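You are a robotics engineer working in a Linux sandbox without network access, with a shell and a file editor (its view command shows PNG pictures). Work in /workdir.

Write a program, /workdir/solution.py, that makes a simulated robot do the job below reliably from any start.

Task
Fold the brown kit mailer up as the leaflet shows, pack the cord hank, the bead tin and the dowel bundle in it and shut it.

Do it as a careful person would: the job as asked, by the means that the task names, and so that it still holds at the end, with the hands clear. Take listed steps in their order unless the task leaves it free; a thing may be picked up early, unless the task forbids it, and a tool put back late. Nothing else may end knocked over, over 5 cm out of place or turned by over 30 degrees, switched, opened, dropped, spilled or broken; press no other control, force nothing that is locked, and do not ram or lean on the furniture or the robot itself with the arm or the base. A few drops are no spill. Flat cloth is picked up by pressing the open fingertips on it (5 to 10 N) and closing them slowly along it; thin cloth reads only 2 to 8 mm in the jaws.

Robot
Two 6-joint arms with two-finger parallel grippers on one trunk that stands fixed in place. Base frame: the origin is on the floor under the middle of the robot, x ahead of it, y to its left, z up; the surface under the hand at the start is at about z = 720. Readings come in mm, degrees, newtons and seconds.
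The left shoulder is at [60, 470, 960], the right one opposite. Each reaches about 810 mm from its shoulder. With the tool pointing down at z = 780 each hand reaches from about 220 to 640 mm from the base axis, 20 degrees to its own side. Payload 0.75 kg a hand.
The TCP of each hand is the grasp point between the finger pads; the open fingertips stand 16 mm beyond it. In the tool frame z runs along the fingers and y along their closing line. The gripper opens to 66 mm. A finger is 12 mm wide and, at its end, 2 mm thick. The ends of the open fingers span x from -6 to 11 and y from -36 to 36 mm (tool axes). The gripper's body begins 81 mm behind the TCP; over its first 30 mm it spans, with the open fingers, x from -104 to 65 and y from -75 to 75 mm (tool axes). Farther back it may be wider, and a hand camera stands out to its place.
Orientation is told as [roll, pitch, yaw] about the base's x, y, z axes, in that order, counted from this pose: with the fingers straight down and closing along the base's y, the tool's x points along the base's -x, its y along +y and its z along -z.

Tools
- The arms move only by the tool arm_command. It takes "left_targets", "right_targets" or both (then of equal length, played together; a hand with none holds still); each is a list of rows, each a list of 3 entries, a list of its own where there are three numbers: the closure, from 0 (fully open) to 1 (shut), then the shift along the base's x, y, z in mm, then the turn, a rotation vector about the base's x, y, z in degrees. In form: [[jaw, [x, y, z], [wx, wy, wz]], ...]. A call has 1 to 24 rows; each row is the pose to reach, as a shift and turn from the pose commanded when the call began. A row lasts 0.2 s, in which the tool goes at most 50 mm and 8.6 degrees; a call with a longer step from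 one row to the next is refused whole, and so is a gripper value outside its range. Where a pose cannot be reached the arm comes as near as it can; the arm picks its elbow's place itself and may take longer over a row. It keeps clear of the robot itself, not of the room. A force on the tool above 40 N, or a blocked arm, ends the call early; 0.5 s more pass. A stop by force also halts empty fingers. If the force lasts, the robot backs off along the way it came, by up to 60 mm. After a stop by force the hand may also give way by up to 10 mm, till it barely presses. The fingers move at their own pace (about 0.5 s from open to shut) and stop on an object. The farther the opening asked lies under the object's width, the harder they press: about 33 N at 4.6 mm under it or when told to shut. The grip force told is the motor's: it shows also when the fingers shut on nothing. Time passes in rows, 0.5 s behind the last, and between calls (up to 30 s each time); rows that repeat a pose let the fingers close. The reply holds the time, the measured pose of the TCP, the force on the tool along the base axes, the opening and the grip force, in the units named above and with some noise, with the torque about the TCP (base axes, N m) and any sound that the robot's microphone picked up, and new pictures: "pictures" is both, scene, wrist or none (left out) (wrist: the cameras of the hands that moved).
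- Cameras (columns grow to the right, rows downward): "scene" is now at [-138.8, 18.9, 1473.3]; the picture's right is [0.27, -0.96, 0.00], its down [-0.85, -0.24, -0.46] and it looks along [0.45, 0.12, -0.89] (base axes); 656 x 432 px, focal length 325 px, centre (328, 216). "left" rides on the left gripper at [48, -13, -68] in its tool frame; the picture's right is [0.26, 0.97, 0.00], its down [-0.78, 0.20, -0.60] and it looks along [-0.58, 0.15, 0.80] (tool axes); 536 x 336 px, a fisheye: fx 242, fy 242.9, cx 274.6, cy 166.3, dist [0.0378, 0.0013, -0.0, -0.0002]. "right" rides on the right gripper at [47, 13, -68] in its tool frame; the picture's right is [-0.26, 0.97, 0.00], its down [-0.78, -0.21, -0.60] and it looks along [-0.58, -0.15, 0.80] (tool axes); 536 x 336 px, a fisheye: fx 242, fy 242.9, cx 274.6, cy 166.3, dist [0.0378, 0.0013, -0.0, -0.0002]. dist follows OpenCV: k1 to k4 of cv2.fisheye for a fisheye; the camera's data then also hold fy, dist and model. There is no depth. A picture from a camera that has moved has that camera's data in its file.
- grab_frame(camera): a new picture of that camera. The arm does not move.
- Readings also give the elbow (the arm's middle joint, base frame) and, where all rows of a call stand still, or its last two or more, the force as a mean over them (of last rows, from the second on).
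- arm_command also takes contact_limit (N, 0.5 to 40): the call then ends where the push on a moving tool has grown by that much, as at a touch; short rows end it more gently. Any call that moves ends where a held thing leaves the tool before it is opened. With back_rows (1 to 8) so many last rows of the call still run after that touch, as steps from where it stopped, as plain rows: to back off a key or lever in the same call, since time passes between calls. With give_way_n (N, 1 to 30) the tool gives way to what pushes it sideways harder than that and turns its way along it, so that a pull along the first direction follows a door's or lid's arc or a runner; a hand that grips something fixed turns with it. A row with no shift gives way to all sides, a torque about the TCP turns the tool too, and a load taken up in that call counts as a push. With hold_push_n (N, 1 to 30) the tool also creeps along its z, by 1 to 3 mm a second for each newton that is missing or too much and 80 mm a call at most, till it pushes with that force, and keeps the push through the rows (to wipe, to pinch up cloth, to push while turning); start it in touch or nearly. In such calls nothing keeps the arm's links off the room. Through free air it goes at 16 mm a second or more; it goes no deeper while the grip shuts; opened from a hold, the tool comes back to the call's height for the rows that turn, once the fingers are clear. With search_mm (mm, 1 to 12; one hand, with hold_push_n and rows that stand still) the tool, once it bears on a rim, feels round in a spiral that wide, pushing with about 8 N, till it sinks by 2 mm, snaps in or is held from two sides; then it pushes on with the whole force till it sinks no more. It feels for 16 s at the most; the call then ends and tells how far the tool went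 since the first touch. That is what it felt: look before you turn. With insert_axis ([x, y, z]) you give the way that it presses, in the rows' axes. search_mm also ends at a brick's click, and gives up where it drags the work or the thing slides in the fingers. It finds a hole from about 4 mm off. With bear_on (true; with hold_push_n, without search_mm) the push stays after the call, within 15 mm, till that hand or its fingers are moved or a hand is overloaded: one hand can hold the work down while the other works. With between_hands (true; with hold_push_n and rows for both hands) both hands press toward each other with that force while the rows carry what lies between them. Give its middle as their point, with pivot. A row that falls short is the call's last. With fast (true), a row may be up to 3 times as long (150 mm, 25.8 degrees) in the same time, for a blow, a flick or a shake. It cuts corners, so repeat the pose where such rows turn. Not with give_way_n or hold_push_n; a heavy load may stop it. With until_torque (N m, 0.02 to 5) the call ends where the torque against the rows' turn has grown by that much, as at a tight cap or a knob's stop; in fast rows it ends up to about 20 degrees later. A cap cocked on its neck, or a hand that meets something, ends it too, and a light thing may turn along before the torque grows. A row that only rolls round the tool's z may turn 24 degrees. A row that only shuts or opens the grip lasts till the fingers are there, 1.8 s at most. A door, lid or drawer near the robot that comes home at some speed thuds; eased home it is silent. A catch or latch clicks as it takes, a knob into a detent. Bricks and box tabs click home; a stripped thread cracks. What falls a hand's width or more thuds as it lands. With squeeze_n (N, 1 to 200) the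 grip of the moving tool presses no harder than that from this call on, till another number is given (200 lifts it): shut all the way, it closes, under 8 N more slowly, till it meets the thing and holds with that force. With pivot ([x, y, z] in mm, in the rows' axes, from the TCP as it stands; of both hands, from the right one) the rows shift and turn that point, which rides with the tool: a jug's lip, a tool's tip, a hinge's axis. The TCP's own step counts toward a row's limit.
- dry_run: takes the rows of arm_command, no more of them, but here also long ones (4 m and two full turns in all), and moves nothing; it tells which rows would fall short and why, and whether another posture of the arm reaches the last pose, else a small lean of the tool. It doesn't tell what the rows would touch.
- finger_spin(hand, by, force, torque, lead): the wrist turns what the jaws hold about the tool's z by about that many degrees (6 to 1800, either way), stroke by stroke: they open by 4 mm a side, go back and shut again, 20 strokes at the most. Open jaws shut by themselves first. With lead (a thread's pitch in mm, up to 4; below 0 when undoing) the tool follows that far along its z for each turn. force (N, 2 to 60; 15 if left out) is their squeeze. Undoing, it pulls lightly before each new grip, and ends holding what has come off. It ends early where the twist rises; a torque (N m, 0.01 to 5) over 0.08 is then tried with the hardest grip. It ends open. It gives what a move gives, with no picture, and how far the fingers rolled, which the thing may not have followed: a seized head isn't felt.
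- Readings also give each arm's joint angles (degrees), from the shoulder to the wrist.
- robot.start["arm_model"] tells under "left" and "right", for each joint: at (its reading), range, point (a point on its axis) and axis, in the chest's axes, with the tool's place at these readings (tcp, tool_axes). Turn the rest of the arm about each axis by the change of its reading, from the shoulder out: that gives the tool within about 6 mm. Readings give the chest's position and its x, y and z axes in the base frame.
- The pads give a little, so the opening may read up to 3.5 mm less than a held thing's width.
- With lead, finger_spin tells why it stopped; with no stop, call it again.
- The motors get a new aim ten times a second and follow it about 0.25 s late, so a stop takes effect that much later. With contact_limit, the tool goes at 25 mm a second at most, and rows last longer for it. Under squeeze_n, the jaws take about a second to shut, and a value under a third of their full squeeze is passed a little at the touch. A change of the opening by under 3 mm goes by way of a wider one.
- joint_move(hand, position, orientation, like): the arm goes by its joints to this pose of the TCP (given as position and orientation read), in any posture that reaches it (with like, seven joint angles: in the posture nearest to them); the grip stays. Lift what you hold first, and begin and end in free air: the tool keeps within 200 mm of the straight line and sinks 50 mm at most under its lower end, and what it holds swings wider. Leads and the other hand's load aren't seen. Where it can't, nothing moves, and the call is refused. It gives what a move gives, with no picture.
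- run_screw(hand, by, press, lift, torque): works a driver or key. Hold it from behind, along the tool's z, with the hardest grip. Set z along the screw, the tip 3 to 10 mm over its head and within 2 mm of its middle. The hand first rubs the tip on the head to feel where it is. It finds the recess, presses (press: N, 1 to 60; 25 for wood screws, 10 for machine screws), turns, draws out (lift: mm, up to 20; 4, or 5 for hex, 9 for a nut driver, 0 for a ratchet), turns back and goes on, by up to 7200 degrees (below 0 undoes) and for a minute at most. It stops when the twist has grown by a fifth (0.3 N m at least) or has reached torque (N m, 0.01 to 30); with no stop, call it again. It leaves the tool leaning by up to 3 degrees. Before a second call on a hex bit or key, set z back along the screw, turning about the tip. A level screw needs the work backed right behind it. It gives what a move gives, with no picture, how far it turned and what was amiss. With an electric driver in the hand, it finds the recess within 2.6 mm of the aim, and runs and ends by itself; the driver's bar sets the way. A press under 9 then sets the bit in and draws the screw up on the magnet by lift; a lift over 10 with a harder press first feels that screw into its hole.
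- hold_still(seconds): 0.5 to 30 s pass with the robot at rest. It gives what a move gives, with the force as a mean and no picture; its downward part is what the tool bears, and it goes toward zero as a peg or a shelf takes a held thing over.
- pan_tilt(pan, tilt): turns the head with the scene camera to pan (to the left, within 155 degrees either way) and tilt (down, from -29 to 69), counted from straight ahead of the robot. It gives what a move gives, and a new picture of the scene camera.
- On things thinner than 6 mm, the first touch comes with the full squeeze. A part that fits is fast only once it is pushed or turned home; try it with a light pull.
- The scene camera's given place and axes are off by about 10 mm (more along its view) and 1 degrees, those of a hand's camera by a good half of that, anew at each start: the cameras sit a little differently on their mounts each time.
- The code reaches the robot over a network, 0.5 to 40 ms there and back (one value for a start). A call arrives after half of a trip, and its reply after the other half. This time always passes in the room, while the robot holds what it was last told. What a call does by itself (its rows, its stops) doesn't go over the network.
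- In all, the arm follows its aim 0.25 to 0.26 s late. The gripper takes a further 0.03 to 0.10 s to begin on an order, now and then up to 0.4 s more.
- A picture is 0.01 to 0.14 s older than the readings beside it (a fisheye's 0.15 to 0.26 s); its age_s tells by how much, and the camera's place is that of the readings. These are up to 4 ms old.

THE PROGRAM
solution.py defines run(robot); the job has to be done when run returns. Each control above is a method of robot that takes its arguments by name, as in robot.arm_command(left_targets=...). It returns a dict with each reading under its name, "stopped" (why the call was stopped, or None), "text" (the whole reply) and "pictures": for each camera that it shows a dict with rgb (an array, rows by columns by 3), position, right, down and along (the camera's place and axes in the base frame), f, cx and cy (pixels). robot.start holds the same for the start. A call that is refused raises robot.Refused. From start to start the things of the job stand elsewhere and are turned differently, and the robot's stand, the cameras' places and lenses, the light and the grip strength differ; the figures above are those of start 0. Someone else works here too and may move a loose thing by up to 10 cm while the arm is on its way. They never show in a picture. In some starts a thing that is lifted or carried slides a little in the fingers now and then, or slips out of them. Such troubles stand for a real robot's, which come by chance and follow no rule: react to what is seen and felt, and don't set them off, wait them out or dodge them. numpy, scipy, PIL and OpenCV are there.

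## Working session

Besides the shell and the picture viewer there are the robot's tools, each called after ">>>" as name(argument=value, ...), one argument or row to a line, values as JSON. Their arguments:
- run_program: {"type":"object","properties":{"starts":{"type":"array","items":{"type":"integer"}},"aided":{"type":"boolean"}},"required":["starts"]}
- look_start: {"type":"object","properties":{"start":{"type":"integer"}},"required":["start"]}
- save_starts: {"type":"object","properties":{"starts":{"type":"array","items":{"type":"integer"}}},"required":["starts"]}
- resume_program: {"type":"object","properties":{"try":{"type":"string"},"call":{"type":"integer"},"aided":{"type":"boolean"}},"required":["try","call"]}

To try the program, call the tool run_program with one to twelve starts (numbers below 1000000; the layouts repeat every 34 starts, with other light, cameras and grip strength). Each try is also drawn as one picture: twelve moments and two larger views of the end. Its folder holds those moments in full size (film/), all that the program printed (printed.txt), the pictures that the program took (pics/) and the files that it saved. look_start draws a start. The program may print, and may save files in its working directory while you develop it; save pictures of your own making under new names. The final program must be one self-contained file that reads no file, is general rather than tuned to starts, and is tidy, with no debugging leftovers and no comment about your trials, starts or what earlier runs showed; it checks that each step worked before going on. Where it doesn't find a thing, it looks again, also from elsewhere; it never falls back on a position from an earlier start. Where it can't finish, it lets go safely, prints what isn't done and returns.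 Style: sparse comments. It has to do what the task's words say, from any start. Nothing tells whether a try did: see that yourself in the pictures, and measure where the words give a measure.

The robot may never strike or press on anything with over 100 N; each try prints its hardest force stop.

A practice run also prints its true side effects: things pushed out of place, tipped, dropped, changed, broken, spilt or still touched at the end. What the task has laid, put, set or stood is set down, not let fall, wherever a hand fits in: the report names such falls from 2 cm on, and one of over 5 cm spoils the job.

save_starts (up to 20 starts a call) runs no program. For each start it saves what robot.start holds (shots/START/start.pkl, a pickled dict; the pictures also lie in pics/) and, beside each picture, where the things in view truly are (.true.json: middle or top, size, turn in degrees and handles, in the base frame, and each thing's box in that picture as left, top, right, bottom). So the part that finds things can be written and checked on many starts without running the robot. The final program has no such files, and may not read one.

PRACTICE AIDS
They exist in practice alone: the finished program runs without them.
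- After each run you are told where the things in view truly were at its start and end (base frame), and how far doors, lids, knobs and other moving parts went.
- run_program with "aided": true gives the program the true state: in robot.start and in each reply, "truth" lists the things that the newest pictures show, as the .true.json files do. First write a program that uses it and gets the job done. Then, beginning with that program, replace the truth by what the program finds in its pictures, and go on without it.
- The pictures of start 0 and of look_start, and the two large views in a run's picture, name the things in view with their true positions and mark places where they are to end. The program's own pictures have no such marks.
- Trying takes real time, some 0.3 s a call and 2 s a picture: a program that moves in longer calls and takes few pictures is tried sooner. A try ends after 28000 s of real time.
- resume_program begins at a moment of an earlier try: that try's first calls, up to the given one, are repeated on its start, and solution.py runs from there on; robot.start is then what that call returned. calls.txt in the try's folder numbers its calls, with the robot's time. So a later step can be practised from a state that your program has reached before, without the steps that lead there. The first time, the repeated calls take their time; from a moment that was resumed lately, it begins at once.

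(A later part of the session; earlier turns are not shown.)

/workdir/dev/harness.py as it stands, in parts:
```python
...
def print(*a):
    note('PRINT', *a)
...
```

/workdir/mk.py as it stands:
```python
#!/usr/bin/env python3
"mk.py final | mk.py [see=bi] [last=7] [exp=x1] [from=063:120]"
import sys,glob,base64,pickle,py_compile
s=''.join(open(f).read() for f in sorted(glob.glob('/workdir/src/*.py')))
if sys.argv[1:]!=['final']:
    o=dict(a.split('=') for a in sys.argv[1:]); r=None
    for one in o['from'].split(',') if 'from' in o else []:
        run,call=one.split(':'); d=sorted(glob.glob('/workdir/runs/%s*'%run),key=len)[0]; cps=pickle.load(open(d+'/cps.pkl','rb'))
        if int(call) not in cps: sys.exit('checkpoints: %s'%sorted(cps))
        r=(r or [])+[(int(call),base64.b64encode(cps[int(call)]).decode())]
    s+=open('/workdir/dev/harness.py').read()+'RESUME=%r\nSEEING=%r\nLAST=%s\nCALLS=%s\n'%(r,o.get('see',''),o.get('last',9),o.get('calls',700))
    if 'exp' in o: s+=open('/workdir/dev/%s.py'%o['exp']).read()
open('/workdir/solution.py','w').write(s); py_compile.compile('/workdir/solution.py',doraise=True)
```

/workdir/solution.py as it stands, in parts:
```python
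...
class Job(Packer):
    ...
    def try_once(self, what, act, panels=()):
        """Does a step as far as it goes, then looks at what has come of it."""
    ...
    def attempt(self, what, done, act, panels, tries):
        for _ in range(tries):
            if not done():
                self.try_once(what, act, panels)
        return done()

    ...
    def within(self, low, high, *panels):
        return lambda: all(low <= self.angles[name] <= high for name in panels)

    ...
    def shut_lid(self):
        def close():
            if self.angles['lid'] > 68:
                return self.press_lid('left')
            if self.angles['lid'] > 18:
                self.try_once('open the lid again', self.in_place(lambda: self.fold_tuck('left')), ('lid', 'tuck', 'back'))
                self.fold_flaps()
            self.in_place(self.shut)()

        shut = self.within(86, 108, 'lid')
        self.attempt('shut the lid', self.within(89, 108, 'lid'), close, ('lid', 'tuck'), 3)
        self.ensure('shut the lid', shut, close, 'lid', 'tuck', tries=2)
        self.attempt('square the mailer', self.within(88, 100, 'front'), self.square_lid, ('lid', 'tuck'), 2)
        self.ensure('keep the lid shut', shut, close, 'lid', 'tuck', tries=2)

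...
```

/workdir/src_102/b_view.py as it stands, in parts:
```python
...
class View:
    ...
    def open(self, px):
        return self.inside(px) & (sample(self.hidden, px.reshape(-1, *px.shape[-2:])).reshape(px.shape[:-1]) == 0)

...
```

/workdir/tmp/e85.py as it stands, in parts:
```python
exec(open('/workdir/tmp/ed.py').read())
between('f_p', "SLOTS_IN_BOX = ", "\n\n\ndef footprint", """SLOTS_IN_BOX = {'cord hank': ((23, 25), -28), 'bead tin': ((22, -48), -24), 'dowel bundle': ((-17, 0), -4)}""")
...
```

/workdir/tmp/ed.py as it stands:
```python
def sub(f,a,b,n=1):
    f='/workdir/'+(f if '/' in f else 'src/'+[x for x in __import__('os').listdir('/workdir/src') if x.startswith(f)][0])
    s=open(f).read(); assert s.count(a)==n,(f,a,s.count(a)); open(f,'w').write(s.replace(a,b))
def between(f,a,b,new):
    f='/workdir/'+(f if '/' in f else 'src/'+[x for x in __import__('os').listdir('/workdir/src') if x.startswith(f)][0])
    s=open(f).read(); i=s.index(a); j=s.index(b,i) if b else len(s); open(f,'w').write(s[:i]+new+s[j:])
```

View /workdir/runs/105_start5026/film.png

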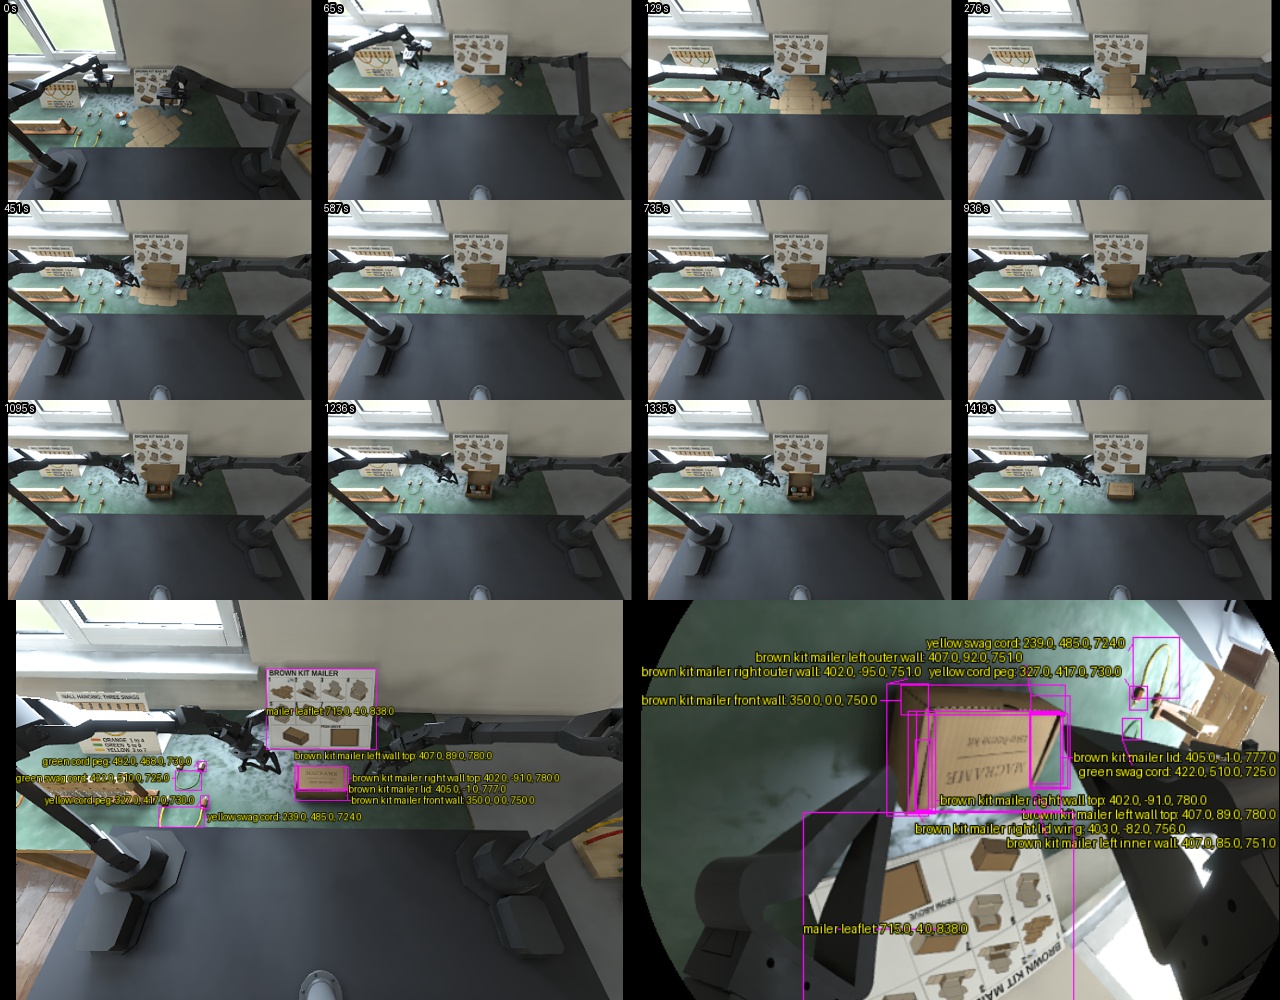

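```bash
cd /workdir && cp -r src src_105 && python3 - <<'E'
exec(open('/workdir/tmp/ed.py').read())
sub('g_j', """        self.attempt('square the mailer', self.within(88, 100, 'front'), self.square_lid, ('lid', 'tuck'), 2)
""", """        self.try_once('square the mailer', self.square_lid, ('lid', 'tuck'))
        self.attempt('square the mailer', self.within(88, 100, 'front'), self.square_lid, ('lid', 'tuck'), 1)
""")
E
./mk.py final && diff solution.py tmp/final_103.py; python3 -m py_compile solution.py && cp solution.py tmp/final_106.py; ls runs | sed 's/.*start//' | sort -un | awk '$1>=5000' | tr '\n' ' '; python3 -c "print([ (s, s%34) for s in (6001,6004,6007,6010,6013,6016,6019,6022,6025,6028,6031,6034)])"
```

```text
2007,2008c2007
<         self.try_once('square the mailer', self.square_lid, ('lid', 'tuck'))
<         self.attempt('square the mailer', self.within(88, 100, 'front'), self.square_lid, ('lid', 'tuck'), 1)
---
>         self.attempt('square the mailer', self.within(88, 100, 'front'), self.square_lid, ('lid', 'tuck'), 2)
5002 5010 5013 5014 5015 5020 5025 5026 5031 5032 5033 5039 [(6001, 17), (6004, 20), (6007, 23), (6010, 26), (6013, 29), (6016, 32), (6019, 1), (6022, 4), (6025, 7), (6028, 10), (6031, 13), (6034, 16)]
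```

>>> run_program(
  starts=[6020,6023,6025,6027,6029,6032,6037,6039,6042,6044,6047,6049],
)

```text
start 6020: the program ran to its end; ended at 1367 s after 542 calls; force stops 0; side effects: none; picture: runs/106_start6020/film.png
truly, at the start (base frame, mm): brown kit mailer middle [353.0, -34.0, 721.0], turned -76.0 degrees; cord hank middle [417.0, 266.0, 730.0], turned -65.0 degrees; brown kit mailer inside top [356.0, -33.0, 723.0], turned -76.0 degrees; bead tin middle [543.0, 184.0, 730.0], turned -7.0 degrees; dowel bundle middle [525.0, -220.0, 728.0], turned 12.0 degrees; brown kit mailer right front ear middle [301.0, -164.0, 721.0], turned to -0.0 degrees (shut 90.0, open 0.0); brown kit mailer right outer wall middle [382.0, -153.0, 721.0], turned to -0.0 degrees (shut 90.0, open 0.0); brown kit mailer front wall middle [272.0, -54.0, 721.0], turned to 0.0 degrees (shut 90.0, open 0.0); brown kit mailer right wall top middle [390.0, -185.0, 721.0], turned to 0.0 degrees (shut 90.0, open 0.0); brown kit mailer right back ear middle [459.0, -125.0, 721.0], turned to 0.0 degrees (shut 90.0, open 0.0); brown kit mailer right inner wall middle [398.0, -215.0, 721.0], turned to 0.0 degrees (shut 90.0, open 0.0); brown kit mailer left inner wall middle [307.0, 147.0, 721.0], turned to 0.0 degrees (shut 90.0, open 0.0); brown kit mailer back wall middle [433.0, -14.0, 721.0], turned to -0.0 degrees (shut 90.0, open 0.0); brown kit mailer left wall top middle [315.0, 116.0, 721.0], turned to 0.0 degrees (shut 90.0, open 0.0); brown kit mailer left back ear middle [404.0, 96.0, 721.0], turned to 0.0 degrees (shut 90.0, open 0.0); yellow cord peg middle [377.0, 367.0, 730.0], turned -90.0 degrees
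truly, at the end (base frame, mm): brown kit mailer left wall top middle [412.0, 62.0, 780.0], turned to 89.5 degrees (shut 90.0, open 0.0); brown kit mailer right wall top middle [435.0, -117.0, 779.0], turned to 92.5 degrees (shut 90.0, open 0.0); brown kit mailer left outer wall middle [412.0, 65.0, 751.0], turned to 89.5 degrees (shut 90.0, open 0.0); brown kit mailer left lid wing middle [414.0, 52.0, 756.0], turned to 96.6 degrees (shut 90.0, open 0.0); brown kit mailer left inner wall middle [413.0, 58.0, 751.0], turned to 89.8 degrees (shut 90.0, open 0.0); brown kit mailer right lid wing middle [435.0, -108.0, 756.0], turned to 91.7 degrees (shut 90.0, open 0.0); brown kit mailer right outer wall middle [436.0, -120.0, 751.0], turned to 89.5 degrees (shut 90.0, open 0.0); brown kit mailer right inner wall middle [435.0, -113.0, 751.0], turned to 86.8 degrees (shut 90.0, open 0.0); brown kit mailer lid middle [424.0, -27.0, 777.0], turned to 91.2 degrees (shut 90.0, open 0.0); brown kit mailer front wall middle [370.0, -34.0, 750.0], turned to 89.1 degrees (shut 90.0, open 0.0); brown kit mailer tuck flap middle [373.0, -34.0, 749.0], turned to 88.4 degrees (shut 90.0, open 0.0); brown kit mailer back wall middle [477.0, -21.0, 751.0], turned to 91.3 degrees (shut 90.0, open 0.0); yellow cord peg middle [377.0, 367.0, 730.0], turned -90.0 degrees; yellow swag cord middle [289.0, 435.0, 724.0]; green cord peg middle [542.0, 418.0, 730.0], turned -90.0 degrees; green swag cord middle [472.0, 460.0, 725.0]
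truly, parts that move: brown kit mailer right front ear turns from 90 (shut) to 0 (open) degrees: -0 at the start, -21.2 to 157.1 on the way, 89.5 at the end; brown kit mailer right outer wall turns from 90 (shut) to 0 (open) degrees: -0 at the start, -1.5 to 90.6 on the way, 89.5 at the end; brown kit mailer front wall turns from 90 (shut) to 0 (open) degrees: 0 at the start, 0 to 145.2 on the way, 89.1 at the end; brown kit mailer right wall top turns from 90 (shut) to 0 (open) degrees: 0 at the start, -0.9 to 97.8 on the way, 92.5 at the end; brown kit mailer right back ear turns from 90 (shut) to 0 (open) degrees: 0 at the start, -17.3 to 143 on the way, 89.4 at the end; brown kit mailer right inner wall turns from 90 (shut) to 0 (open) degrees: 0 at the start, 0 to 108.4 on the way, 86.8 at the end; brown kit mailer left inner wall turns from 90 (shut) to 0 (open) degrees: 0 at the start, 0 to 108.3 on the way, 89.8 at the end; brown kit mailer back wall turns from 90 (shut) to 0 (open) degrees: -0 at the start, -0 to 96.4 on the way, 91.3 at the end
The mailer is folded, packed and shut.

start 6023: the program ran to its end; ended at 1318 s after 531 calls; force stops 1, the hardest at 40 N; side effects: none; picture: runs/106_start6023/film.png
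truly, at the start (base frame, mm): brown kit mailer middle [306.0, 39.0, 721.0], turned -92.0 degrees; cord hank middle [303.0, 325.0, 730.0], turned 0.0 degrees; brown kit mailer inside top [310.0, 39.0, 723.0], turned -92.0 degrees; bead tin middle [531.0, 259.0, 730.0], turned -143.0 degrees; dowel bundle middle [461.0, -281.0, 728.0], turned -86.0 degrees; brown kit mailer right back ear middle [383.0, -78.0, 721.0], turned to 0.0 degrees (shut 90.0, open 0.0); brown kit mailer right outer wall middle [301.0, -83.0, 721.0], turned to -0.0 degrees (shut 90.0, open 0.0); brown kit mailer right wall top middle [299.0, -116.0, 721.0], turned to 0.0 degrees (shut 90.0, open 0.0); brown kit mailer right inner wall middle [298.0, -147.0, 721.0], turned to 0.0 degrees (shut 90.0, open 0.0); brown kit mailer back wall middle [389.0, 36.0, 721.0], turned to -0.0 degrees (shut 90.0, open 0.0); brown kit mailer right lid wing middle [466.0, -71.0, 721.0], turned to 0.0 degrees (shut 90.0, open 0.0); brown kit mailer right front ear middle [219.0, -71.0, 721.0], turned to -0.0 degrees (shut 90.0, open 0.0); brown kit mailer lid middle [470.0, 32.0, 721.0], turned to -0.0 degrees (shut 90.0, open 0.0); brown kit mailer left inner wall middle [314.0, 226.0, 721.0], turned to 0.0 degrees (shut 90.0, open 0.0); brown kit mailer left wall top middle [312.0, 194.0, 721.0], turned to 0.0 degrees (shut 90.0, open 0.0); brown kit mailer front wall middle [223.0, 43.0, 721.0], turned to 0.0 degrees (shut 90.0, open 0.0)
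truly, at the end (base frame, mm): brown kit mailer left wall top middle [373.0, 117.0, 779.0], turned to 92.7 degrees (shut 90.0, open 0.0); brown kit mailer right wall top middle [412.0, -59.0, 780.0], turned to 89.8 degrees (shut 90.0, open 0.0); brown kit mailer left outer wall middle [372.0, 121.0, 751.0], turned to 89.5 degrees (shut 90.0, open 0.0); brown kit mailer left lid wing middle [375.0, 108.0, 756.0], turned to 94.5 degrees (shut 90.0, open 0.0); brown kit mailer left inner wall middle [373.0, 114.0, 751.0], turned to 86.6 degrees (shut 90.0, open 0.0); brown kit mailer right lid wing middle [410.0, -48.0, 756.0], turned to 95.5 degrees (shut 90.0, open 0.0); brown kit mailer right outer wall middle [413.0, -62.0, 751.0], turned to 89.5 degrees (shut 90.0, open 0.0); brown kit mailer right inner wall middle [411.0, -55.0, 751.0], turned to 89.5 degrees (shut 90.0, open 0.0); brown kit mailer lid middle [393.0, 30.0, 777.0], turned to 91.1 degrees (shut 90.0, open 0.0); brown kit mailer front wall middle [339.0, 18.0, 750.0], turned to 89.1 degrees (shut 90.0, open 0.0); brown kit mailer tuck flap middle [342.0, 18.0, 750.0], turned to 88.5 degrees (shut 90.0, open 0.0); brown kit mailer back wall middle [444.0, 41.0, 751.0], turned to 91.3 degrees (shut 90.0, open 0.0); yellow cord peg middle [377.0, 417.0, 730.0], turned -90.0 degrees; yellow swag cord middle [289.0, 485.0, 724.0]; green cord peg middle [542.0, 468.0, 730.0], turned -90.0 degrees; green swag cord middle [472.0, 510.0, 725.0]
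truly, parts that move: brown kit mailer right back ear turns from 90 (shut) to 0 (open) degrees: 0 at the start, -21.2 to 145.4 on the way, 89.5 at the end; brown kit mailer right outer wall turns from 90 (shut) to 0 (open) degrees: -0 at the start, -3 to 90.7 on the way, 89.5 at the end; brown kit mailer right wall top turns from 90 (shut) to 0 (open) degrees: 0 at the start, -0.7 to 96.7 on the way, 89.8 at the end; brown kit mailer right inner wall turns from 90 (shut) to 0 (open) degrees: 0 at the start, 0 to 109.3 on the way, 89.5 at the end; brown kit mailer back wall turns from 90 (shut) to 0 (open) degrees: -0 at the start, -0 to 98.5 on the way, 91.3 at the end; brown kit mailer right lid wing turns from 90 (shut) to 0 (open) degrees: 0 at the start, -19.7 to 161.2 on the way, 95.5 at the end; brown kit mailer right front ear turns from 90 (shut) to 0 (open) degrees: -0 at the start, -17.7 to 156.8 on the way, 89.5 at the end; brown kit mailer lid turns from 90 (shut) to 0 (open) degrees: -0 at the start, -4.6 to 91.2 on the way, 91.1 at the end
roll the right wall: stopped in row 4 (left hand): the force on the tool passed its limit at 40 N (the readings are from after the stop); the commanded pose is now the measured one
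The mailer is folded, packed and shut.

start 6025: the program ran to its end; ended at 1201 s after 480 calls; force stops 0; side effects: none; picture: runs/106_start6025/film.png
truly, at the start (base frame, mm): brown kit mailer middle [307.0, -37.0, 721.0], turned -80.0 degrees; cord hank middle [456.0, 221.0, 730.0], turned -76.0 degrees; brown kit mailer inside top [311.0, -36.0, 723.0], turned -80.0 degrees; bead tin middle [360.0, 311.0, 730.0], turned 70.0 degrees; dowel bundle middle [448.0, -257.0, 728.0], turned 89.0 degrees; brown kit mailer left lid wing middle [451.0, 94.0, 721.0], turned to 0.0 degrees (shut 90.0, open 0.0); brown kit mailer left back ear middle [367.0, 89.0, 721.0], turned to 0.0 degrees (shut 90.0, open 0.0); brown kit mailer front wall middle [225.0, -51.0, 721.0], turned to 0.0 degrees (shut 90.0, open 0.0); yellow cord peg middle [327.0, 367.0, 730.0], turned -90.0 degrees; brown kit mailer left inner wall middle [274.0, 147.0, 721.0], turned to 0.0 degrees (shut 90.0, open 0.0); brown kit mailer right front ear middle [246.0, -163.0, 721.0], turned to -0.0 degrees (shut 90.0, open 0.0); brown kit mailer right outer wall middle [328.0, -157.0, 721.0], turned to -0.0 degrees (shut 90.0, open 0.0); brown kit mailer left wall top middle [280.0, 116.0, 721.0], turned to 0.0 degrees (shut 90.0, open 0.0); brown kit mailer back wall middle [388.0, -22.0, 721.0], turned to -0.0 degrees (shut 90.0, open 0.0); brown kit mailer left outer wall middle [285.0, 84.0, 721.0], turned to -0.0 degrees (shut 90.0, open 0.0); brown kit mailer right wall top middle [334.0, -189.0, 721.0], turned to 0.0 degrees (shut 90.0, open 0.0)
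truly, at the end (base frame, mm): brown kit mailer left wall top middle [409.0, 67.0, 779.0], turned to 93.4 degrees (shut 90.0, open 0.0); brown kit mailer right wall top middle [416.0, -113.0, 779.0], turned to 91.3 degrees (shut 90.0, open 0.0); brown kit mailer left outer wall middle [409.0, 70.0, 751.0], turned to 89.5 degrees (shut 90.0, open 0.0); brown kit mailer left lid wing middle [410.0, 57.0, 756.0], turned to 93.3 degrees (shut 90.0, open 0.0); brown kit mailer right lid wing middle [416.0, -104.0, 756.0], turned to 92.8 degrees (shut 90.0, open 0.0); brown kit mailer left inner wall middle [409.0, 63.0, 751.0], turned to 85.9 degrees (shut 90.0, open 0.0); brown kit mailer right outer wall middle [416.0, -117.0, 751.0], turned to 89.5 degrees (shut 90.0, open 0.0); brown kit mailer right inner wall middle [416.0, -110.0, 751.0], turned to 88.0 degrees (shut 90.0, open 0.0); brown kit mailer lid middle [413.0, -23.0, 777.0], turned to 91.2 degrees (shut 90.0, open 0.0); brown kit mailer front wall middle [358.0, -25.0, 750.0], turned to 89.1 degrees (shut 90.0, open 0.0); brown kit mailer back wall middle [466.0, -21.0, 751.0], turned to 91.3 degrees (shut 90.0, open 0.0); yellow cord peg middle [327.0, 367.0, 730.0], turned -90.0 degrees; green cord peg middle [492.0, 418.0, 730.0], turned -90.0 degrees; yellow swag cord middle [239.0, 435.0, 724.0]; green swag cord middle [422.0, 460.0, 725.0]; mailer leaflet middle [709.0, -30.0, 838.0], turned -90.0 degrees
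truly, parts that move: brown kit mailer left lid wing turns from 90 (shut) to 0 (open) degrees: 0 at the start, -0.3 to 157.6 on the way, 93.3 at the end; brown kit mailer left back ear turns from 90 (shut) to 0 (open) degrees: 0 at the start, -18.4 to 147.7 on the way, 89.5 at the end; brown kit mailer front wall turns from 90 (shut) to 0 (open) degrees: 0 at the start, 0 to 145.5 on the way, 89.1 at the end; brown kit mailer left inner wall turns from 90 (shut) to 0 (open) degrees: 0 at the start, 0 to 106.7 on the way, 85.9 at the end; brown kit mailer right front ear turns from 90 (shut) to 0 (open) degrees: -0 at the start, -21.5 to 147.3 on the way, 89.5 at the end; brown kit mailer right outer wall turns from 90 (shut) to 0 (open) degrees: -0 at the start, -0 to 90.5 on the way, 89.5 at the end; brown kit mailer left wall top turns from 90 (shut) to 0 (open) degrees: 0 at the start, -0.8 to 95.8 on the way, 93.4 at the end; brown kit mailer back wall turns from 90 (shut) to 0 (open) degrees: -0 at the start, -0 to 96.4 on the way, 91.3 at the end
The mailer is folded, packed and shut.

start 6027: the program ran to its end; ended at 1186 s after 484 calls; force stops 0; side effects: none; picture: runs/106_start6027/film.png
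truly, at the start (base frame, mm): brown kit mailer middle [326.0, 46.0, 721.0], turned -85.0 degrees; cord hank middle [383.0, 362.0, 730.0], turned -64.0 degrees; brown kit mailer inside top [330.0, 47.0, 723.0], turned -85.0 degrees; bead tin middle [496.0, 369.0, 730.0], turned 176.0 degrees; dowel bundle middle [532.0, -147.0, 728.0], turned -83.0 degrees; brown kit mailer right outer wall middle [338.0, -76.0, 721.0], turned to -0.0 degrees (shut 90.0, open 0.0); brown kit mailer right back ear middle [418.0, -59.0, 721.0], turned to 0.0 degrees (shut 90.0, open 0.0); brown kit mailer right wall top middle [341.0, -108.0, 721.0], turned to 0.0 degrees (shut 90.0, open 0.0); brown kit mailer back wall middle [409.0, 54.0, 721.0], turned to -0.0 degrees (shut 90.0, open 0.0); yellow cord peg middle [377.0, 467.0, 730.0], turned -90.0 degrees; brown kit mailer right front ear middle [256.0, -74.0, 721.0], turned to -0.0 degrees (shut 90.0, open 0.0); brown kit mailer front wall middle [244.0, 39.0, 721.0], turned to 0.0 degrees (shut 90.0, open 0.0); brown kit mailer right inner wall middle [344.0, -139.0, 721.0], turned to 0.0 degrees (shut 90.0, open 0.0); brown kit mailer right lid wing middle [500.0, -41.0, 721.0], turned to 0.0 degrees (shut 90.0, open 0.0); brown kit mailer lid middle [490.0, 62.0, 721.0], turned to -0.0 degrees (shut 90.0, open 0.0); green cord peg middle [542.0, 518.0, 730.0], turned -90.0 degrees
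truly, at the end (base frame, mm): brown kit mailer left wall top middle [401.0, 101.0, 779.0], turned to 91.3 degrees (shut 90.0, open 0.0); brown kit mailer right wall top middle [411.0, -79.0, 780.0], turned to 87.6 degrees (shut 90.0, open 0.0); brown kit mailer left outer wall middle [401.0, 105.0, 751.0], turned to 89.5 degrees (shut 90.0, open 0.0); brown kit mailer left lid wing middle [403.0, 93.0, 756.0], turned to 90.9 degrees (shut 90.0, open 0.0); brown kit mailer left inner wall middle [401.0, 97.0, 751.0], turned to 88.0 degrees (shut 90.0, open 0.0); brown kit mailer right outer wall middle [411.0, -82.0, 751.0], turned to 89.5 degrees (shut 90.0, open 0.0); brown kit mailer right lid wing middle [412.0, -69.0, 756.0], turned to 93.2 degrees (shut 90.0, open 0.0); brown kit mailer right inner wall middle [411.0, -75.0, 751.0], turned to 91.7 degrees (shut 90.0, open 0.0); brown kit mailer lid middle [407.0, 11.0, 777.0], turned to 92.3 degrees (shut 90.0, open 0.0); brown kit mailer front wall middle [352.0, 8.0, 750.0], turned to 90.3 degrees (shut 90.0, open 0.0); brown kit mailer back wall middle [460.0, 14.0, 751.0], turned to 90.3 degrees (shut 90.0, open 0.0); yellow cord peg middle [377.0, 467.0, 730.0], turned -90.0 degrees; yellow swag cord middle [289.0, 535.0, 724.0]; mailer leaflet middle [759.0, 70.0, 838.0], turned -90.0 degrees
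truly, parts that move: brown kit mailer right outer wall turns from 90 (shut) to 0 (open) degrees: -0 at the start, -0.2 to 90.5 on the way, 89.5 at the end; brown kit mailer right back ear turns from 90 (shut) to 0 (open) degrees: 0 at the start, -19.3 to 142.9 on the way, 89.5 at the end; brown kit mailer right wall top turns from 90 (shut) to 0 (open) degrees: 0 at the start, -0.7 to 97 on the way, 87.6 at the end; brown kit mailer back wall turns from 90 (shut) to 0 (open) degrees: -0 at the start, -0 to 96.3 on the way, 90.3 at the end; brown kit mailer right front ear turns from 90 (shut) to 0 (open) degrees: -0 at the start, -16.7 to 149 on the way, 89.5 at the end; brown kit mailer front wall turns from 90 (shut) to 0 (open) degrees: 0 at the start, 0 to 143.4 on the way, 90.3 at the end; brown kit mailer right inner wall turns from 90 (shut) to 0 (open) degrees: 0 at the start, 0 to 109 on the way, 91.7 at the end; brown kit mailer right lid wing turns from 90 (shut) to 0 (open) degrees: 0 at the start, -14.3 to 157.1 on the way, 93.2 at the end
The mailer is folded, packed and shut.

start 6029: the program ran to its end; ended at 1243 s after 497 calls; force stops 2, the hardest at 40 N; side effects: none; picture: runs/106_start6029/film.png
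truly, at the start (base frame, mm): brown kit mailer middle [282.0, 123.0, 721.0], turned -98.0 degrees; cord hank middle [538.0, 281.0, 730.0], turned -85.0 degrees; brown kit mailer inside top [286.0, 123.0, 723.0], turned -98.0 degrees; bead tin middle [443.0, 304.0, 730.0], turned -135.0 degrees; dowel bundle middle [408.0, -199.0, 728.0], turned 103.0 degrees; green cord peg middle [492.0, 468.0, 730.0], turned -90.0 degrees; yellow cord peg middle [327.0, 417.0, 730.0], turned -90.0 degrees; green swag cord middle [422.0, 510.0, 725.0]; brown kit mailer left lid wing middle [459.0, 204.0, 721.0], turned to 0.0 degrees (shut 90.0, open 0.0); brown kit mailer left back ear middle [378.0, 225.0, 721.0], turned to 0.0 degrees (shut 90.0, open 0.0); brown kit mailer left inner wall middle [306.0, 308.0, 721.0], turned to 0.0 degrees (shut 90.0, open 0.0); green cord peg middle [492.0, 552.0, 730.0], turned -90.0 degrees; brown kit mailer left wall top middle [302.0, 277.0, 721.0], turned to 0.0 degrees (shut 90.0, open 0.0); brown kit mailer left outer wall middle [298.0, 245.0, 721.0], turned to -0.0 degrees (shut 90.0, open 0.0); yellow cord peg middle [327.0, 553.0, 730.0], turned -90.0 degrees; brown kit mailer right wall top middle [262.0, -30.0, 721.0], turned to 0.0 degrees (shut 90.0, open 0.0)
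truly, at the end (base frame, mm): brown kit mailer left wall top middle [403.0, 109.0, 779.0], turned to 90.6 degrees (shut 90.0, open 0.0); brown kit mailer right wall top middle [406.0, -71.0, 779.0], turned to 91.0 degrees (shut 90.0, open 0.0); brown kit mailer left outer wall middle [403.0, 112.0, 751.0], turned to 89.5 degrees (shut 90.0, open 0.0); brown kit mailer left lid wing middle [404.0, 100.0, 756.0], turned to 93.8 degrees (shut 90.0, open 0.0); brown kit mailer right outer wall middle [406.0, -75.0, 751.0], turned to 89.5 degrees (shut 90.0, open 0.0); brown kit mailer right lid wing middle [406.0, -61.0, 756.0], turned to 96.6 degrees (shut 90.0, open 0.0); brown kit mailer left inner wall middle [403.0, 105.0, 751.0], turned to 88.7 degrees (shut 90.0, open 0.0); brown kit mailer right inner wall middle [406.0, -67.0, 751.0], turned to 88.3 degrees (shut 90.0, open 0.0); brown kit mailer lid middle [405.0, 19.0, 777.0], turned to 91.2 degrees (shut 90.0, open 0.0); brown kit mailer front wall middle [350.0, 18.0, 750.0], turned to 89.1 degrees (shut 90.0, open 0.0); brown kit mailer back wall middle [458.0, 20.0, 751.0], turned to 91.3 degrees (shut 90.0, open 0.0); yellow cord peg middle [327.0, 417.0, 730.0], turned -90.0 degrees; yellow swag cord middle [239.0, 485.0, 724.0]; green cord peg middle [492.0, 468.0, 730.0], turned -90.0 degrees; green swag cord middle [422.0, 510.0, 725.0]; mailer leaflet middle [709.0, 20.0, 838.0], turned -90.0 degrees
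truly, parts that move: brown kit mailer left lid wing turns from 90 (shut) to 0 (open) degrees: 0 at the start, 0 to 158.1 on the way, 93.8 at the end; brown kit mailer left back ear turns from 90 (shut) to 0 (open) degrees: 0 at the start, -18.9 to 143.9 on the way, 89.4 at the end; brown kit mailer left inner wall turns from 90 (shut) to 0 (open) degrees: 0 at the start, 0 to 109.1 on the way, 88.7 at the end; brown kit mailer left wall top turns from 90 (shut) to 0 (open) degrees: 0 at the start, -1 to 95.5 on the way, 90.6 at the end; brown kit mailer left outer wall turns from 90 (shut) to 0 (open) degrees: -0 at the start, -0.1 to 90.8 on the way, 89.5 at the end; brown kit mailer right wall top turns from 90 (shut) to 0 (open) degrees: 0 at the start, -0.8 to 96.4 on the way, 91 at the end; brown kit mailer left front ear turns from 90 (shut) to 0 (open) degrees: -0 at the start, -14.3 to 156.1 on the way, 89.5 at the end; brown kit mailer right back ear turns from 90 (shut) to 0 (open) degrees: 0 at the start, -18.9 to 154.2 on the way, 89.5 at the end
slide the mailer into place: stopped in row 4 (left hand): the force on the tool passed its limit at 40 N (the readings are from after the stop); the commanded pose is now the measured one
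slide the mailer into place: stopped in row 6 (left hand): the force on the tool passed its limit at 40 N (the readings are from after the stop); the commanded pose is now the measured one
The mailer is folded, packed and shut.

start 6032: the program ran to its end; ended at 1195 s after 492 calls; force stops 0; side effects: none; picture: runs/106_start6032/film.png
truly, at the start (base frame, mm): brown kit mailer middle [343.0, 16.0, 721.0], turned -91.0 degrees; cord hank middle [587.0, 211.0, 730.0], turned -115.0 degrees; brown kit mailer inside top [347.0, 16.0, 723.0], turned -91.0 degrees; bead tin middle [462.0, 215.0, 730.0], turned 17.0 degrees; dowel bundle middle [479.0, -205.0, 728.0], turned -31.0 degrees; brown kit mailer left inner wall middle [347.0, 202.0, 721.0], turned to 0.0 degrees (shut 90.0, open 0.0); brown kit mailer left wall top middle [347.0, 171.0, 721.0], turned to 0.0 degrees (shut 90.0, open 0.0); brown kit mailer left outer wall middle [346.0, 138.0, 721.0], turned to -0.0 degrees (shut 90.0, open 0.0); brown kit mailer left back ear middle [427.0, 128.0, 721.0], turned to 0.0 degrees (shut 90.0, open 0.0); brown kit mailer left front ear middle [264.0, 131.0, 721.0], turned to -0.0 degrees (shut 90.0, open 0.0); brown kit mailer left lid wing middle [511.0, 116.0, 721.0], turned to 0.0 degrees (shut 90.0, open 0.0); yellow cord peg middle [377.0, 367.0, 730.0], turned -90.0 degrees; brown kit mailer right front ear middle [259.0, -96.0, 721.0], turned to -0.0 degrees (shut 90.0, open 0.0); brown kit mailer right outer wall middle [341.0, -107.0, 721.0], turned to -0.0 degrees (shut 90.0, open 0.0); brown kit mailer back wall middle [427.0, 14.0, 721.0], turned to -0.0 degrees (shut 90.0, open 0.0); brown kit mailer front wall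 middle [261.0, 18.0, 721.0], turned to 0.0 degrees (shut 90.0, open 0.0)
truly, at the end (base frame, mm): brown kit mailer left wall top middle [401.0, 102.0, 780.0], turned to 89.7 degrees (shut 90.0, open 0.0); brown kit mailer right wall top middle [410.0, -78.0, 779.0], turned to 90.7 degrees (shut 90.0, open 0.0); brown kit mailer left lid wing middle [402.0, 93.0, 756.0], turned to 91.8 degrees (shut 90.0, open 0.0); brown kit mailer left outer wall middle [401.0, 105.0, 751.0], turned to 89.5 degrees (shut 90.0, open 0.0); brown kit mailer left inner wall middle [401.0, 98.0, 751.0], turned to 89.6 degrees (shut 90.0, open 0.0); brown kit mailer right outer wall middle [410.0, -82.0, 751.0], turned to 89.5 degrees (shut 90.0, open 0.0); brown kit mailer right lid wing middle [410.0, -68.0, 756.0], turned to 95.4 degrees (shut 90.0, open 0.0); brown kit mailer right inner wall middle [409.0, -75.0, 751.0], turned to 88.5 degrees (shut 90.0, open 0.0); brown kit mailer lid middle [405.0, 12.0, 777.0], turned to 91.2 degrees (shut 90.0, open 0.0); brown kit mailer front wall middle [351.0, 9.0, 750.0], turned to 89.1 degrees (shut 90.0, open 0.0); brown kit mailer back wall middle [458.0, 14.0, 751.0], turned to 91.3 degrees (shut 90.0, open 0.0); yellow cord peg middle [377.0, 367.0, 730.0], turned -90.0 degrees; yellow swag cord middle [289.0, 435.0, 724.0]; green cord peg middle [542.0, 418.0, 730.0], turned -90.0 degrees; green swag cord middle [472.0, 460.0, 725.0]; yellow cord peg middle [377.0, 503.0, 730.0], turned -90.0 degrees
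truly, parts that move: brown kit mailer left inner wall turns from 90 (shut) to 0 (open) degrees: 0 at the start, 0 to 100.8 on the way, 89.6 at the end; brown kit mailer left wall top turns from 90 (shut) to 0 (open) degrees: 0 at the start, -0.6 to 95.9 on the way, 89.7 at the end; brown kit mailer left outer wall turns from 90 (shut) to 0 (open) degrees: -0 at the start, -0.6 to 90.7 on the way, 89.5 at the end; brown kit mailer left back ear turns from 90 (shut) to 0 (open) degrees: 0 at the start, -20.2 to 144.7 on the way, 89.4 at the end; brown kit mailer left front ear turns from 90 (shut) to 0 (open) degrees: -0 at the start, -13.9 to 155.7 on the way, 89.5 at the end; brown kit mailer left lid wing turns from 90 (shut) to 0 (open) degrees: 0 at the start, 0 to 154.9 on the way, 91.8 at the end; brown kit mailer right front ear turns from 90 (shut) to 0 (open) degrees: -0 at the start, -15.9 to 150.9 on the way, 89.5 at the end; brown kit mailer right outer wall turns from 90 (shut) to 0 (open) degrees: -0 at the start, -0.6 to 90.6 on the way, 89.5 at the end
move the bead tin out of the way: the bead tin is not in the fingers
The mailer is folded, packed and shut.

start 6037: the program ran to its end; ended at 1168 s after 472 calls; force stops 0; side effects: none; picture: runs/106_start6037/film.png
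truly, at the start (base frame, mm): brown kit mailer middle [298.0, 55.0, 721.0], turned -116.0 degrees; cord hank middle [529.0, 265.0, 730.0], turned -61.0 degrees; brown kit mailer inside top [302.0, 53.0, 723.0], turned -116.0 degrees; bead tin middle [440.0, 331.0, 730.0], turned -54.0 degrees; dowel bundle middle [344.0, -212.0, 728.0], turned 89.0 degrees; brown kit mailer right outer wall middle [244.0, -55.0, 721.0], turned to -0.0 degrees (shut 90.0, open 0.0); brown kit mailer right back ear middle [321.0, -83.0, 721.0], turned to 0.0 degrees (shut 90.0, open 0.0); brown kit mailer right wall top middle [229.0, -84.0, 721.0], turned to 0.0 degrees (shut 90.0, open 0.0); brown kit mailer right inner wall middle [215.0, -112.0, 721.0], turned to 0.0 degrees (shut 90.0, open 0.0); brown kit mailer back wall middle [373.0, 18.0, 721.0], turned to -0.0 degrees (shut 90.0, open 0.0); brown kit mailer right front ear middle [174.0, -10.0, 721.0], turned to -0.0 degrees (shut 90.0, open 0.0); brown kit mailer right lid wing middle [400.0, -111.0, 721.0], turned to 0.0 degrees (shut 90.0, open 0.0); brown kit mailer front wall middle [224.0, 92.0, 721.0], turned to 0.0 degrees (shut 90.0, open 0.0); brown kit mailer lid middle [445.0, -18.0, 721.0], turned to -0.0 degrees (shut 90.0, open 0.0); brown kit mailer left inner wall middle [381.0, 222.0, 721.0], turned to 0.0 degrees (shut 90.0, open 0.0); brown kit mailer left wall top middle [367.0, 194.0, 721.0], turned to 0.0 degrees (shut 90.0, open 0.0)
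truly, at the end (base frame, mm): brown kit mailer left wall top middle [395.0, 116.0, 780.0], turned to 90.1 degrees (shut 90.0, open 0.0); brown kit mailer right wall top middle [407.0, -64.0, 780.0], turned to 88.0 degrees (shut 90.0, open 0.0); brown kit mailer left outer wall middle [395.0, 119.0, 751.0], turned to 89.5 degrees (shut 90.0, open 0.0); brown kit mailer left lid wing middle [398.0, 108.0, 756.0], turned to 88.9 degrees (shut 90.0, open 0.0); brown kit mailer left inner wall middle [395.0, 112.0, 751.0], turned to 89.2 degrees (shut 90.0, open 0.0); brown kit mailer right outer wall middle [408.0, -68.0, 751.0], turned to 89.5 degrees (shut 90.0, open 0.0); brown kit mailer right lid wing middle [409.0, -56.0, 756.0], turned to 88.9 degrees (shut 90.0, open 0.0); brown kit mailer right inner wall middle [407.0, -61.0, 751.0], turned to 91.3 degrees (shut 90.0, open 0.0); brown kit mailer lid middle [403.0, 26.0, 777.0], turned to 93.0 degrees (shut 90.0, open 0.0); brown kit mailer front wall middle [348.0, 22.0, 750.0], turned to 91.1 degrees (shut 90.0, open 0.0); brown kit mailer back wall middle [455.0, 29.0, 751.0], turned to 89.5 degrees (shut 90.0, open 0.0); yellow cord peg middle [327.0, 367.0, 730.0], turned -90.0 degrees; yellow swag cord middle [239.0, 435.0, 724.0]; green cord peg middle [492.0, 418.0, 730.0], turned -90.0 degrees; green swag cord middle [422.0, 460.0, 725.0]; yellow cord peg middle [327.0, 503.0, 730.0], turned -90.0 degrees
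truly, parts that move: brown kit mailer right outer wall turns from 90 (shut) to 0 (open) degrees: -0 at the start, -1 to 90.5 on the way, 89.5 at the end; brown kit mailer right back ear turns from 90 (shut) to 0 (open) degrees: 0 at the start, -17.3 to 145.5 on the way, 89.5 at the end; brown kit mailer right wall top turns from 90 (shut) to 0 (open) degrees: 0 at the start, -0.8 to 97.4 on the way, 88 at the end; brown kit mailer right inner wall turns from 90 (shut) to 0 (open) degrees: 0 at the start, 0 to 108.6 on the way, 91.3 at the end; brown kit mailer back wall turns from 90 (shut) to 0 (open) degrees: -0 at the start, -0 to 96.4 on the way, 89.5 at the end; brown kit mailer right front ear turns from 90 (shut) to 0 (open) degrees: -0 at the start, -17.1 to 147.6 on the way, 89.5 at the end; brown kit mailer right lid wing turns from 90 (shut) to 0 (open) degrees: 0 at the start, -11.8 to 150.2 on the way, 88.9 at the end; brown kit mailer front wall turns from 90 (shut) to 0 (open) degrees: 0 at the start, 0 to 143.6 on the way, 91.1 at the end
The mailer is folded, packed and shut.

start 6039: the program ran to its end; ended at 1248 s after 499 calls; force stops 0; side effects: none; picture: runs/106_start6039/film.png
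truly, at the start (base frame, mm): brown kit mailer middle [315.0, -25.0, 721.0], turned -100.0 degrees; cord hank middle [464.0, 184.0, 730.0], turned 1.0 degrees; brown kit mailer inside top [319.0, -26.0, 723.0], turned -100.0 degrees; bead tin middle [563.0, 276.0, 730.0], turned 22.0 degrees; dowel bundle middle [330.0, -298.0, 728.0], turned -32.0 degrees; brown kit mailer right back ear middle [377.0, -151.0, 721.0], turned to 0.0 degrees (shut 90.0, open 0.0); brown kit mailer back wall middle [397.0, -39.0, 721.0], turned to -0.0 degrees (shut 90.0, open 0.0); brown kit mailer right lid wing middle [460.0, -155.0, 721.0], turned to 0.0 degrees (shut 90.0, open 0.0); brown kit mailer lid middle [477.0, -53.0, 721.0], turned to -0.0 degrees (shut 90.0, open 0.0); brown kit mailer right outer wall middle [295.0, -146.0, 721.0], turned to -0.0 degrees (shut 90.0, open 0.0); brown kit mailer right wall top middle [289.0, -178.0, 721.0], turned to 0.0 degrees (shut 90.0, open 0.0); brown kit mailer right inner wall middle [284.0, -209.0, 721.0], turned to 0.0 degrees (shut 90.0, open 0.0); brown kit mailer left inner wall middle [347.0, 159.0, 721.0], turned to 0.0 degrees (shut 90.0, open 0.0); brown kit mailer tuck flap middle [554.0, -66.0, 721.0], turned to -0.0 degrees (shut 90.0, open 0.0); brown kit mailer left wall top middle [341.0, 128.0, 721.0], turned to 0.0 degrees (shut 90.0, open 0.0); brown kit mailer left back ear middle [415.0, 73.0, 721.0], turned to 0.0 degrees (shut 90.0, open 0.0)
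truly, at the end (base frame, mm): brown kit mailer left wall top middle [409.0, 62.0, 779.0], turned to 92.8 degrees (shut 90.0, open 0.0); brown kit mailer right wall top middle [414.0, -118.0, 780.0], turned to 88.1 degrees (shut 90.0, open 0.0); brown kit mailer left outer wall middle [408.0, 65.0, 751.0], turned to 89.5 degrees (shut 90.0, open 0.0); brown kit mailer left lid wing middle [411.0, 52.0, 756.0], turned to 94.6 degrees (shut 90.0, open 0.0); brown kit mailer left inner wall middle [409.0, 58.0, 751.0], turned to 86.5 degrees (shut 90.0, open 0.0); brown kit mailer right outer wall middle [414.0, -122.0, 751.0], turned to 89.5 degrees (shut 90.0, open 0.0); brown kit mailer right lid wing middle [416.0, -109.0, 756.0], turned to 93.5 degrees (shut 90.0, open 0.0); brown kit mailer right inner wall middle [414.0, -114.0, 751.0], turned to 91.1 degrees (shut 90.0, open 0.0); brown kit mailer lid middle [413.0, -28.0, 777.0], turned to 92.9 degrees (shut 90.0, open 0.0); brown kit mailer front wall middle [358.0, -30.0, 750.0], turned to 91.0 degrees (shut 90.0, open 0.0); brown kit mailer back wall middle [466.0, -26.0, 751.0], turned to 89.6 degrees (shut 90.0, open 0.0); yellow cord peg middle [327.0, 367.0, 730.0], turned -90.0 degrees; green cord peg middle [492.0, 418.0, 730.0], turned -90.0 degrees; yellow swag cord middle [239.0, 435.0, 724.0]; green swag cord middle [422.0, 460.0, 725.0]; mailer leaflet middle [710.0, -8.0, 838.0], turned -90.0 degrees
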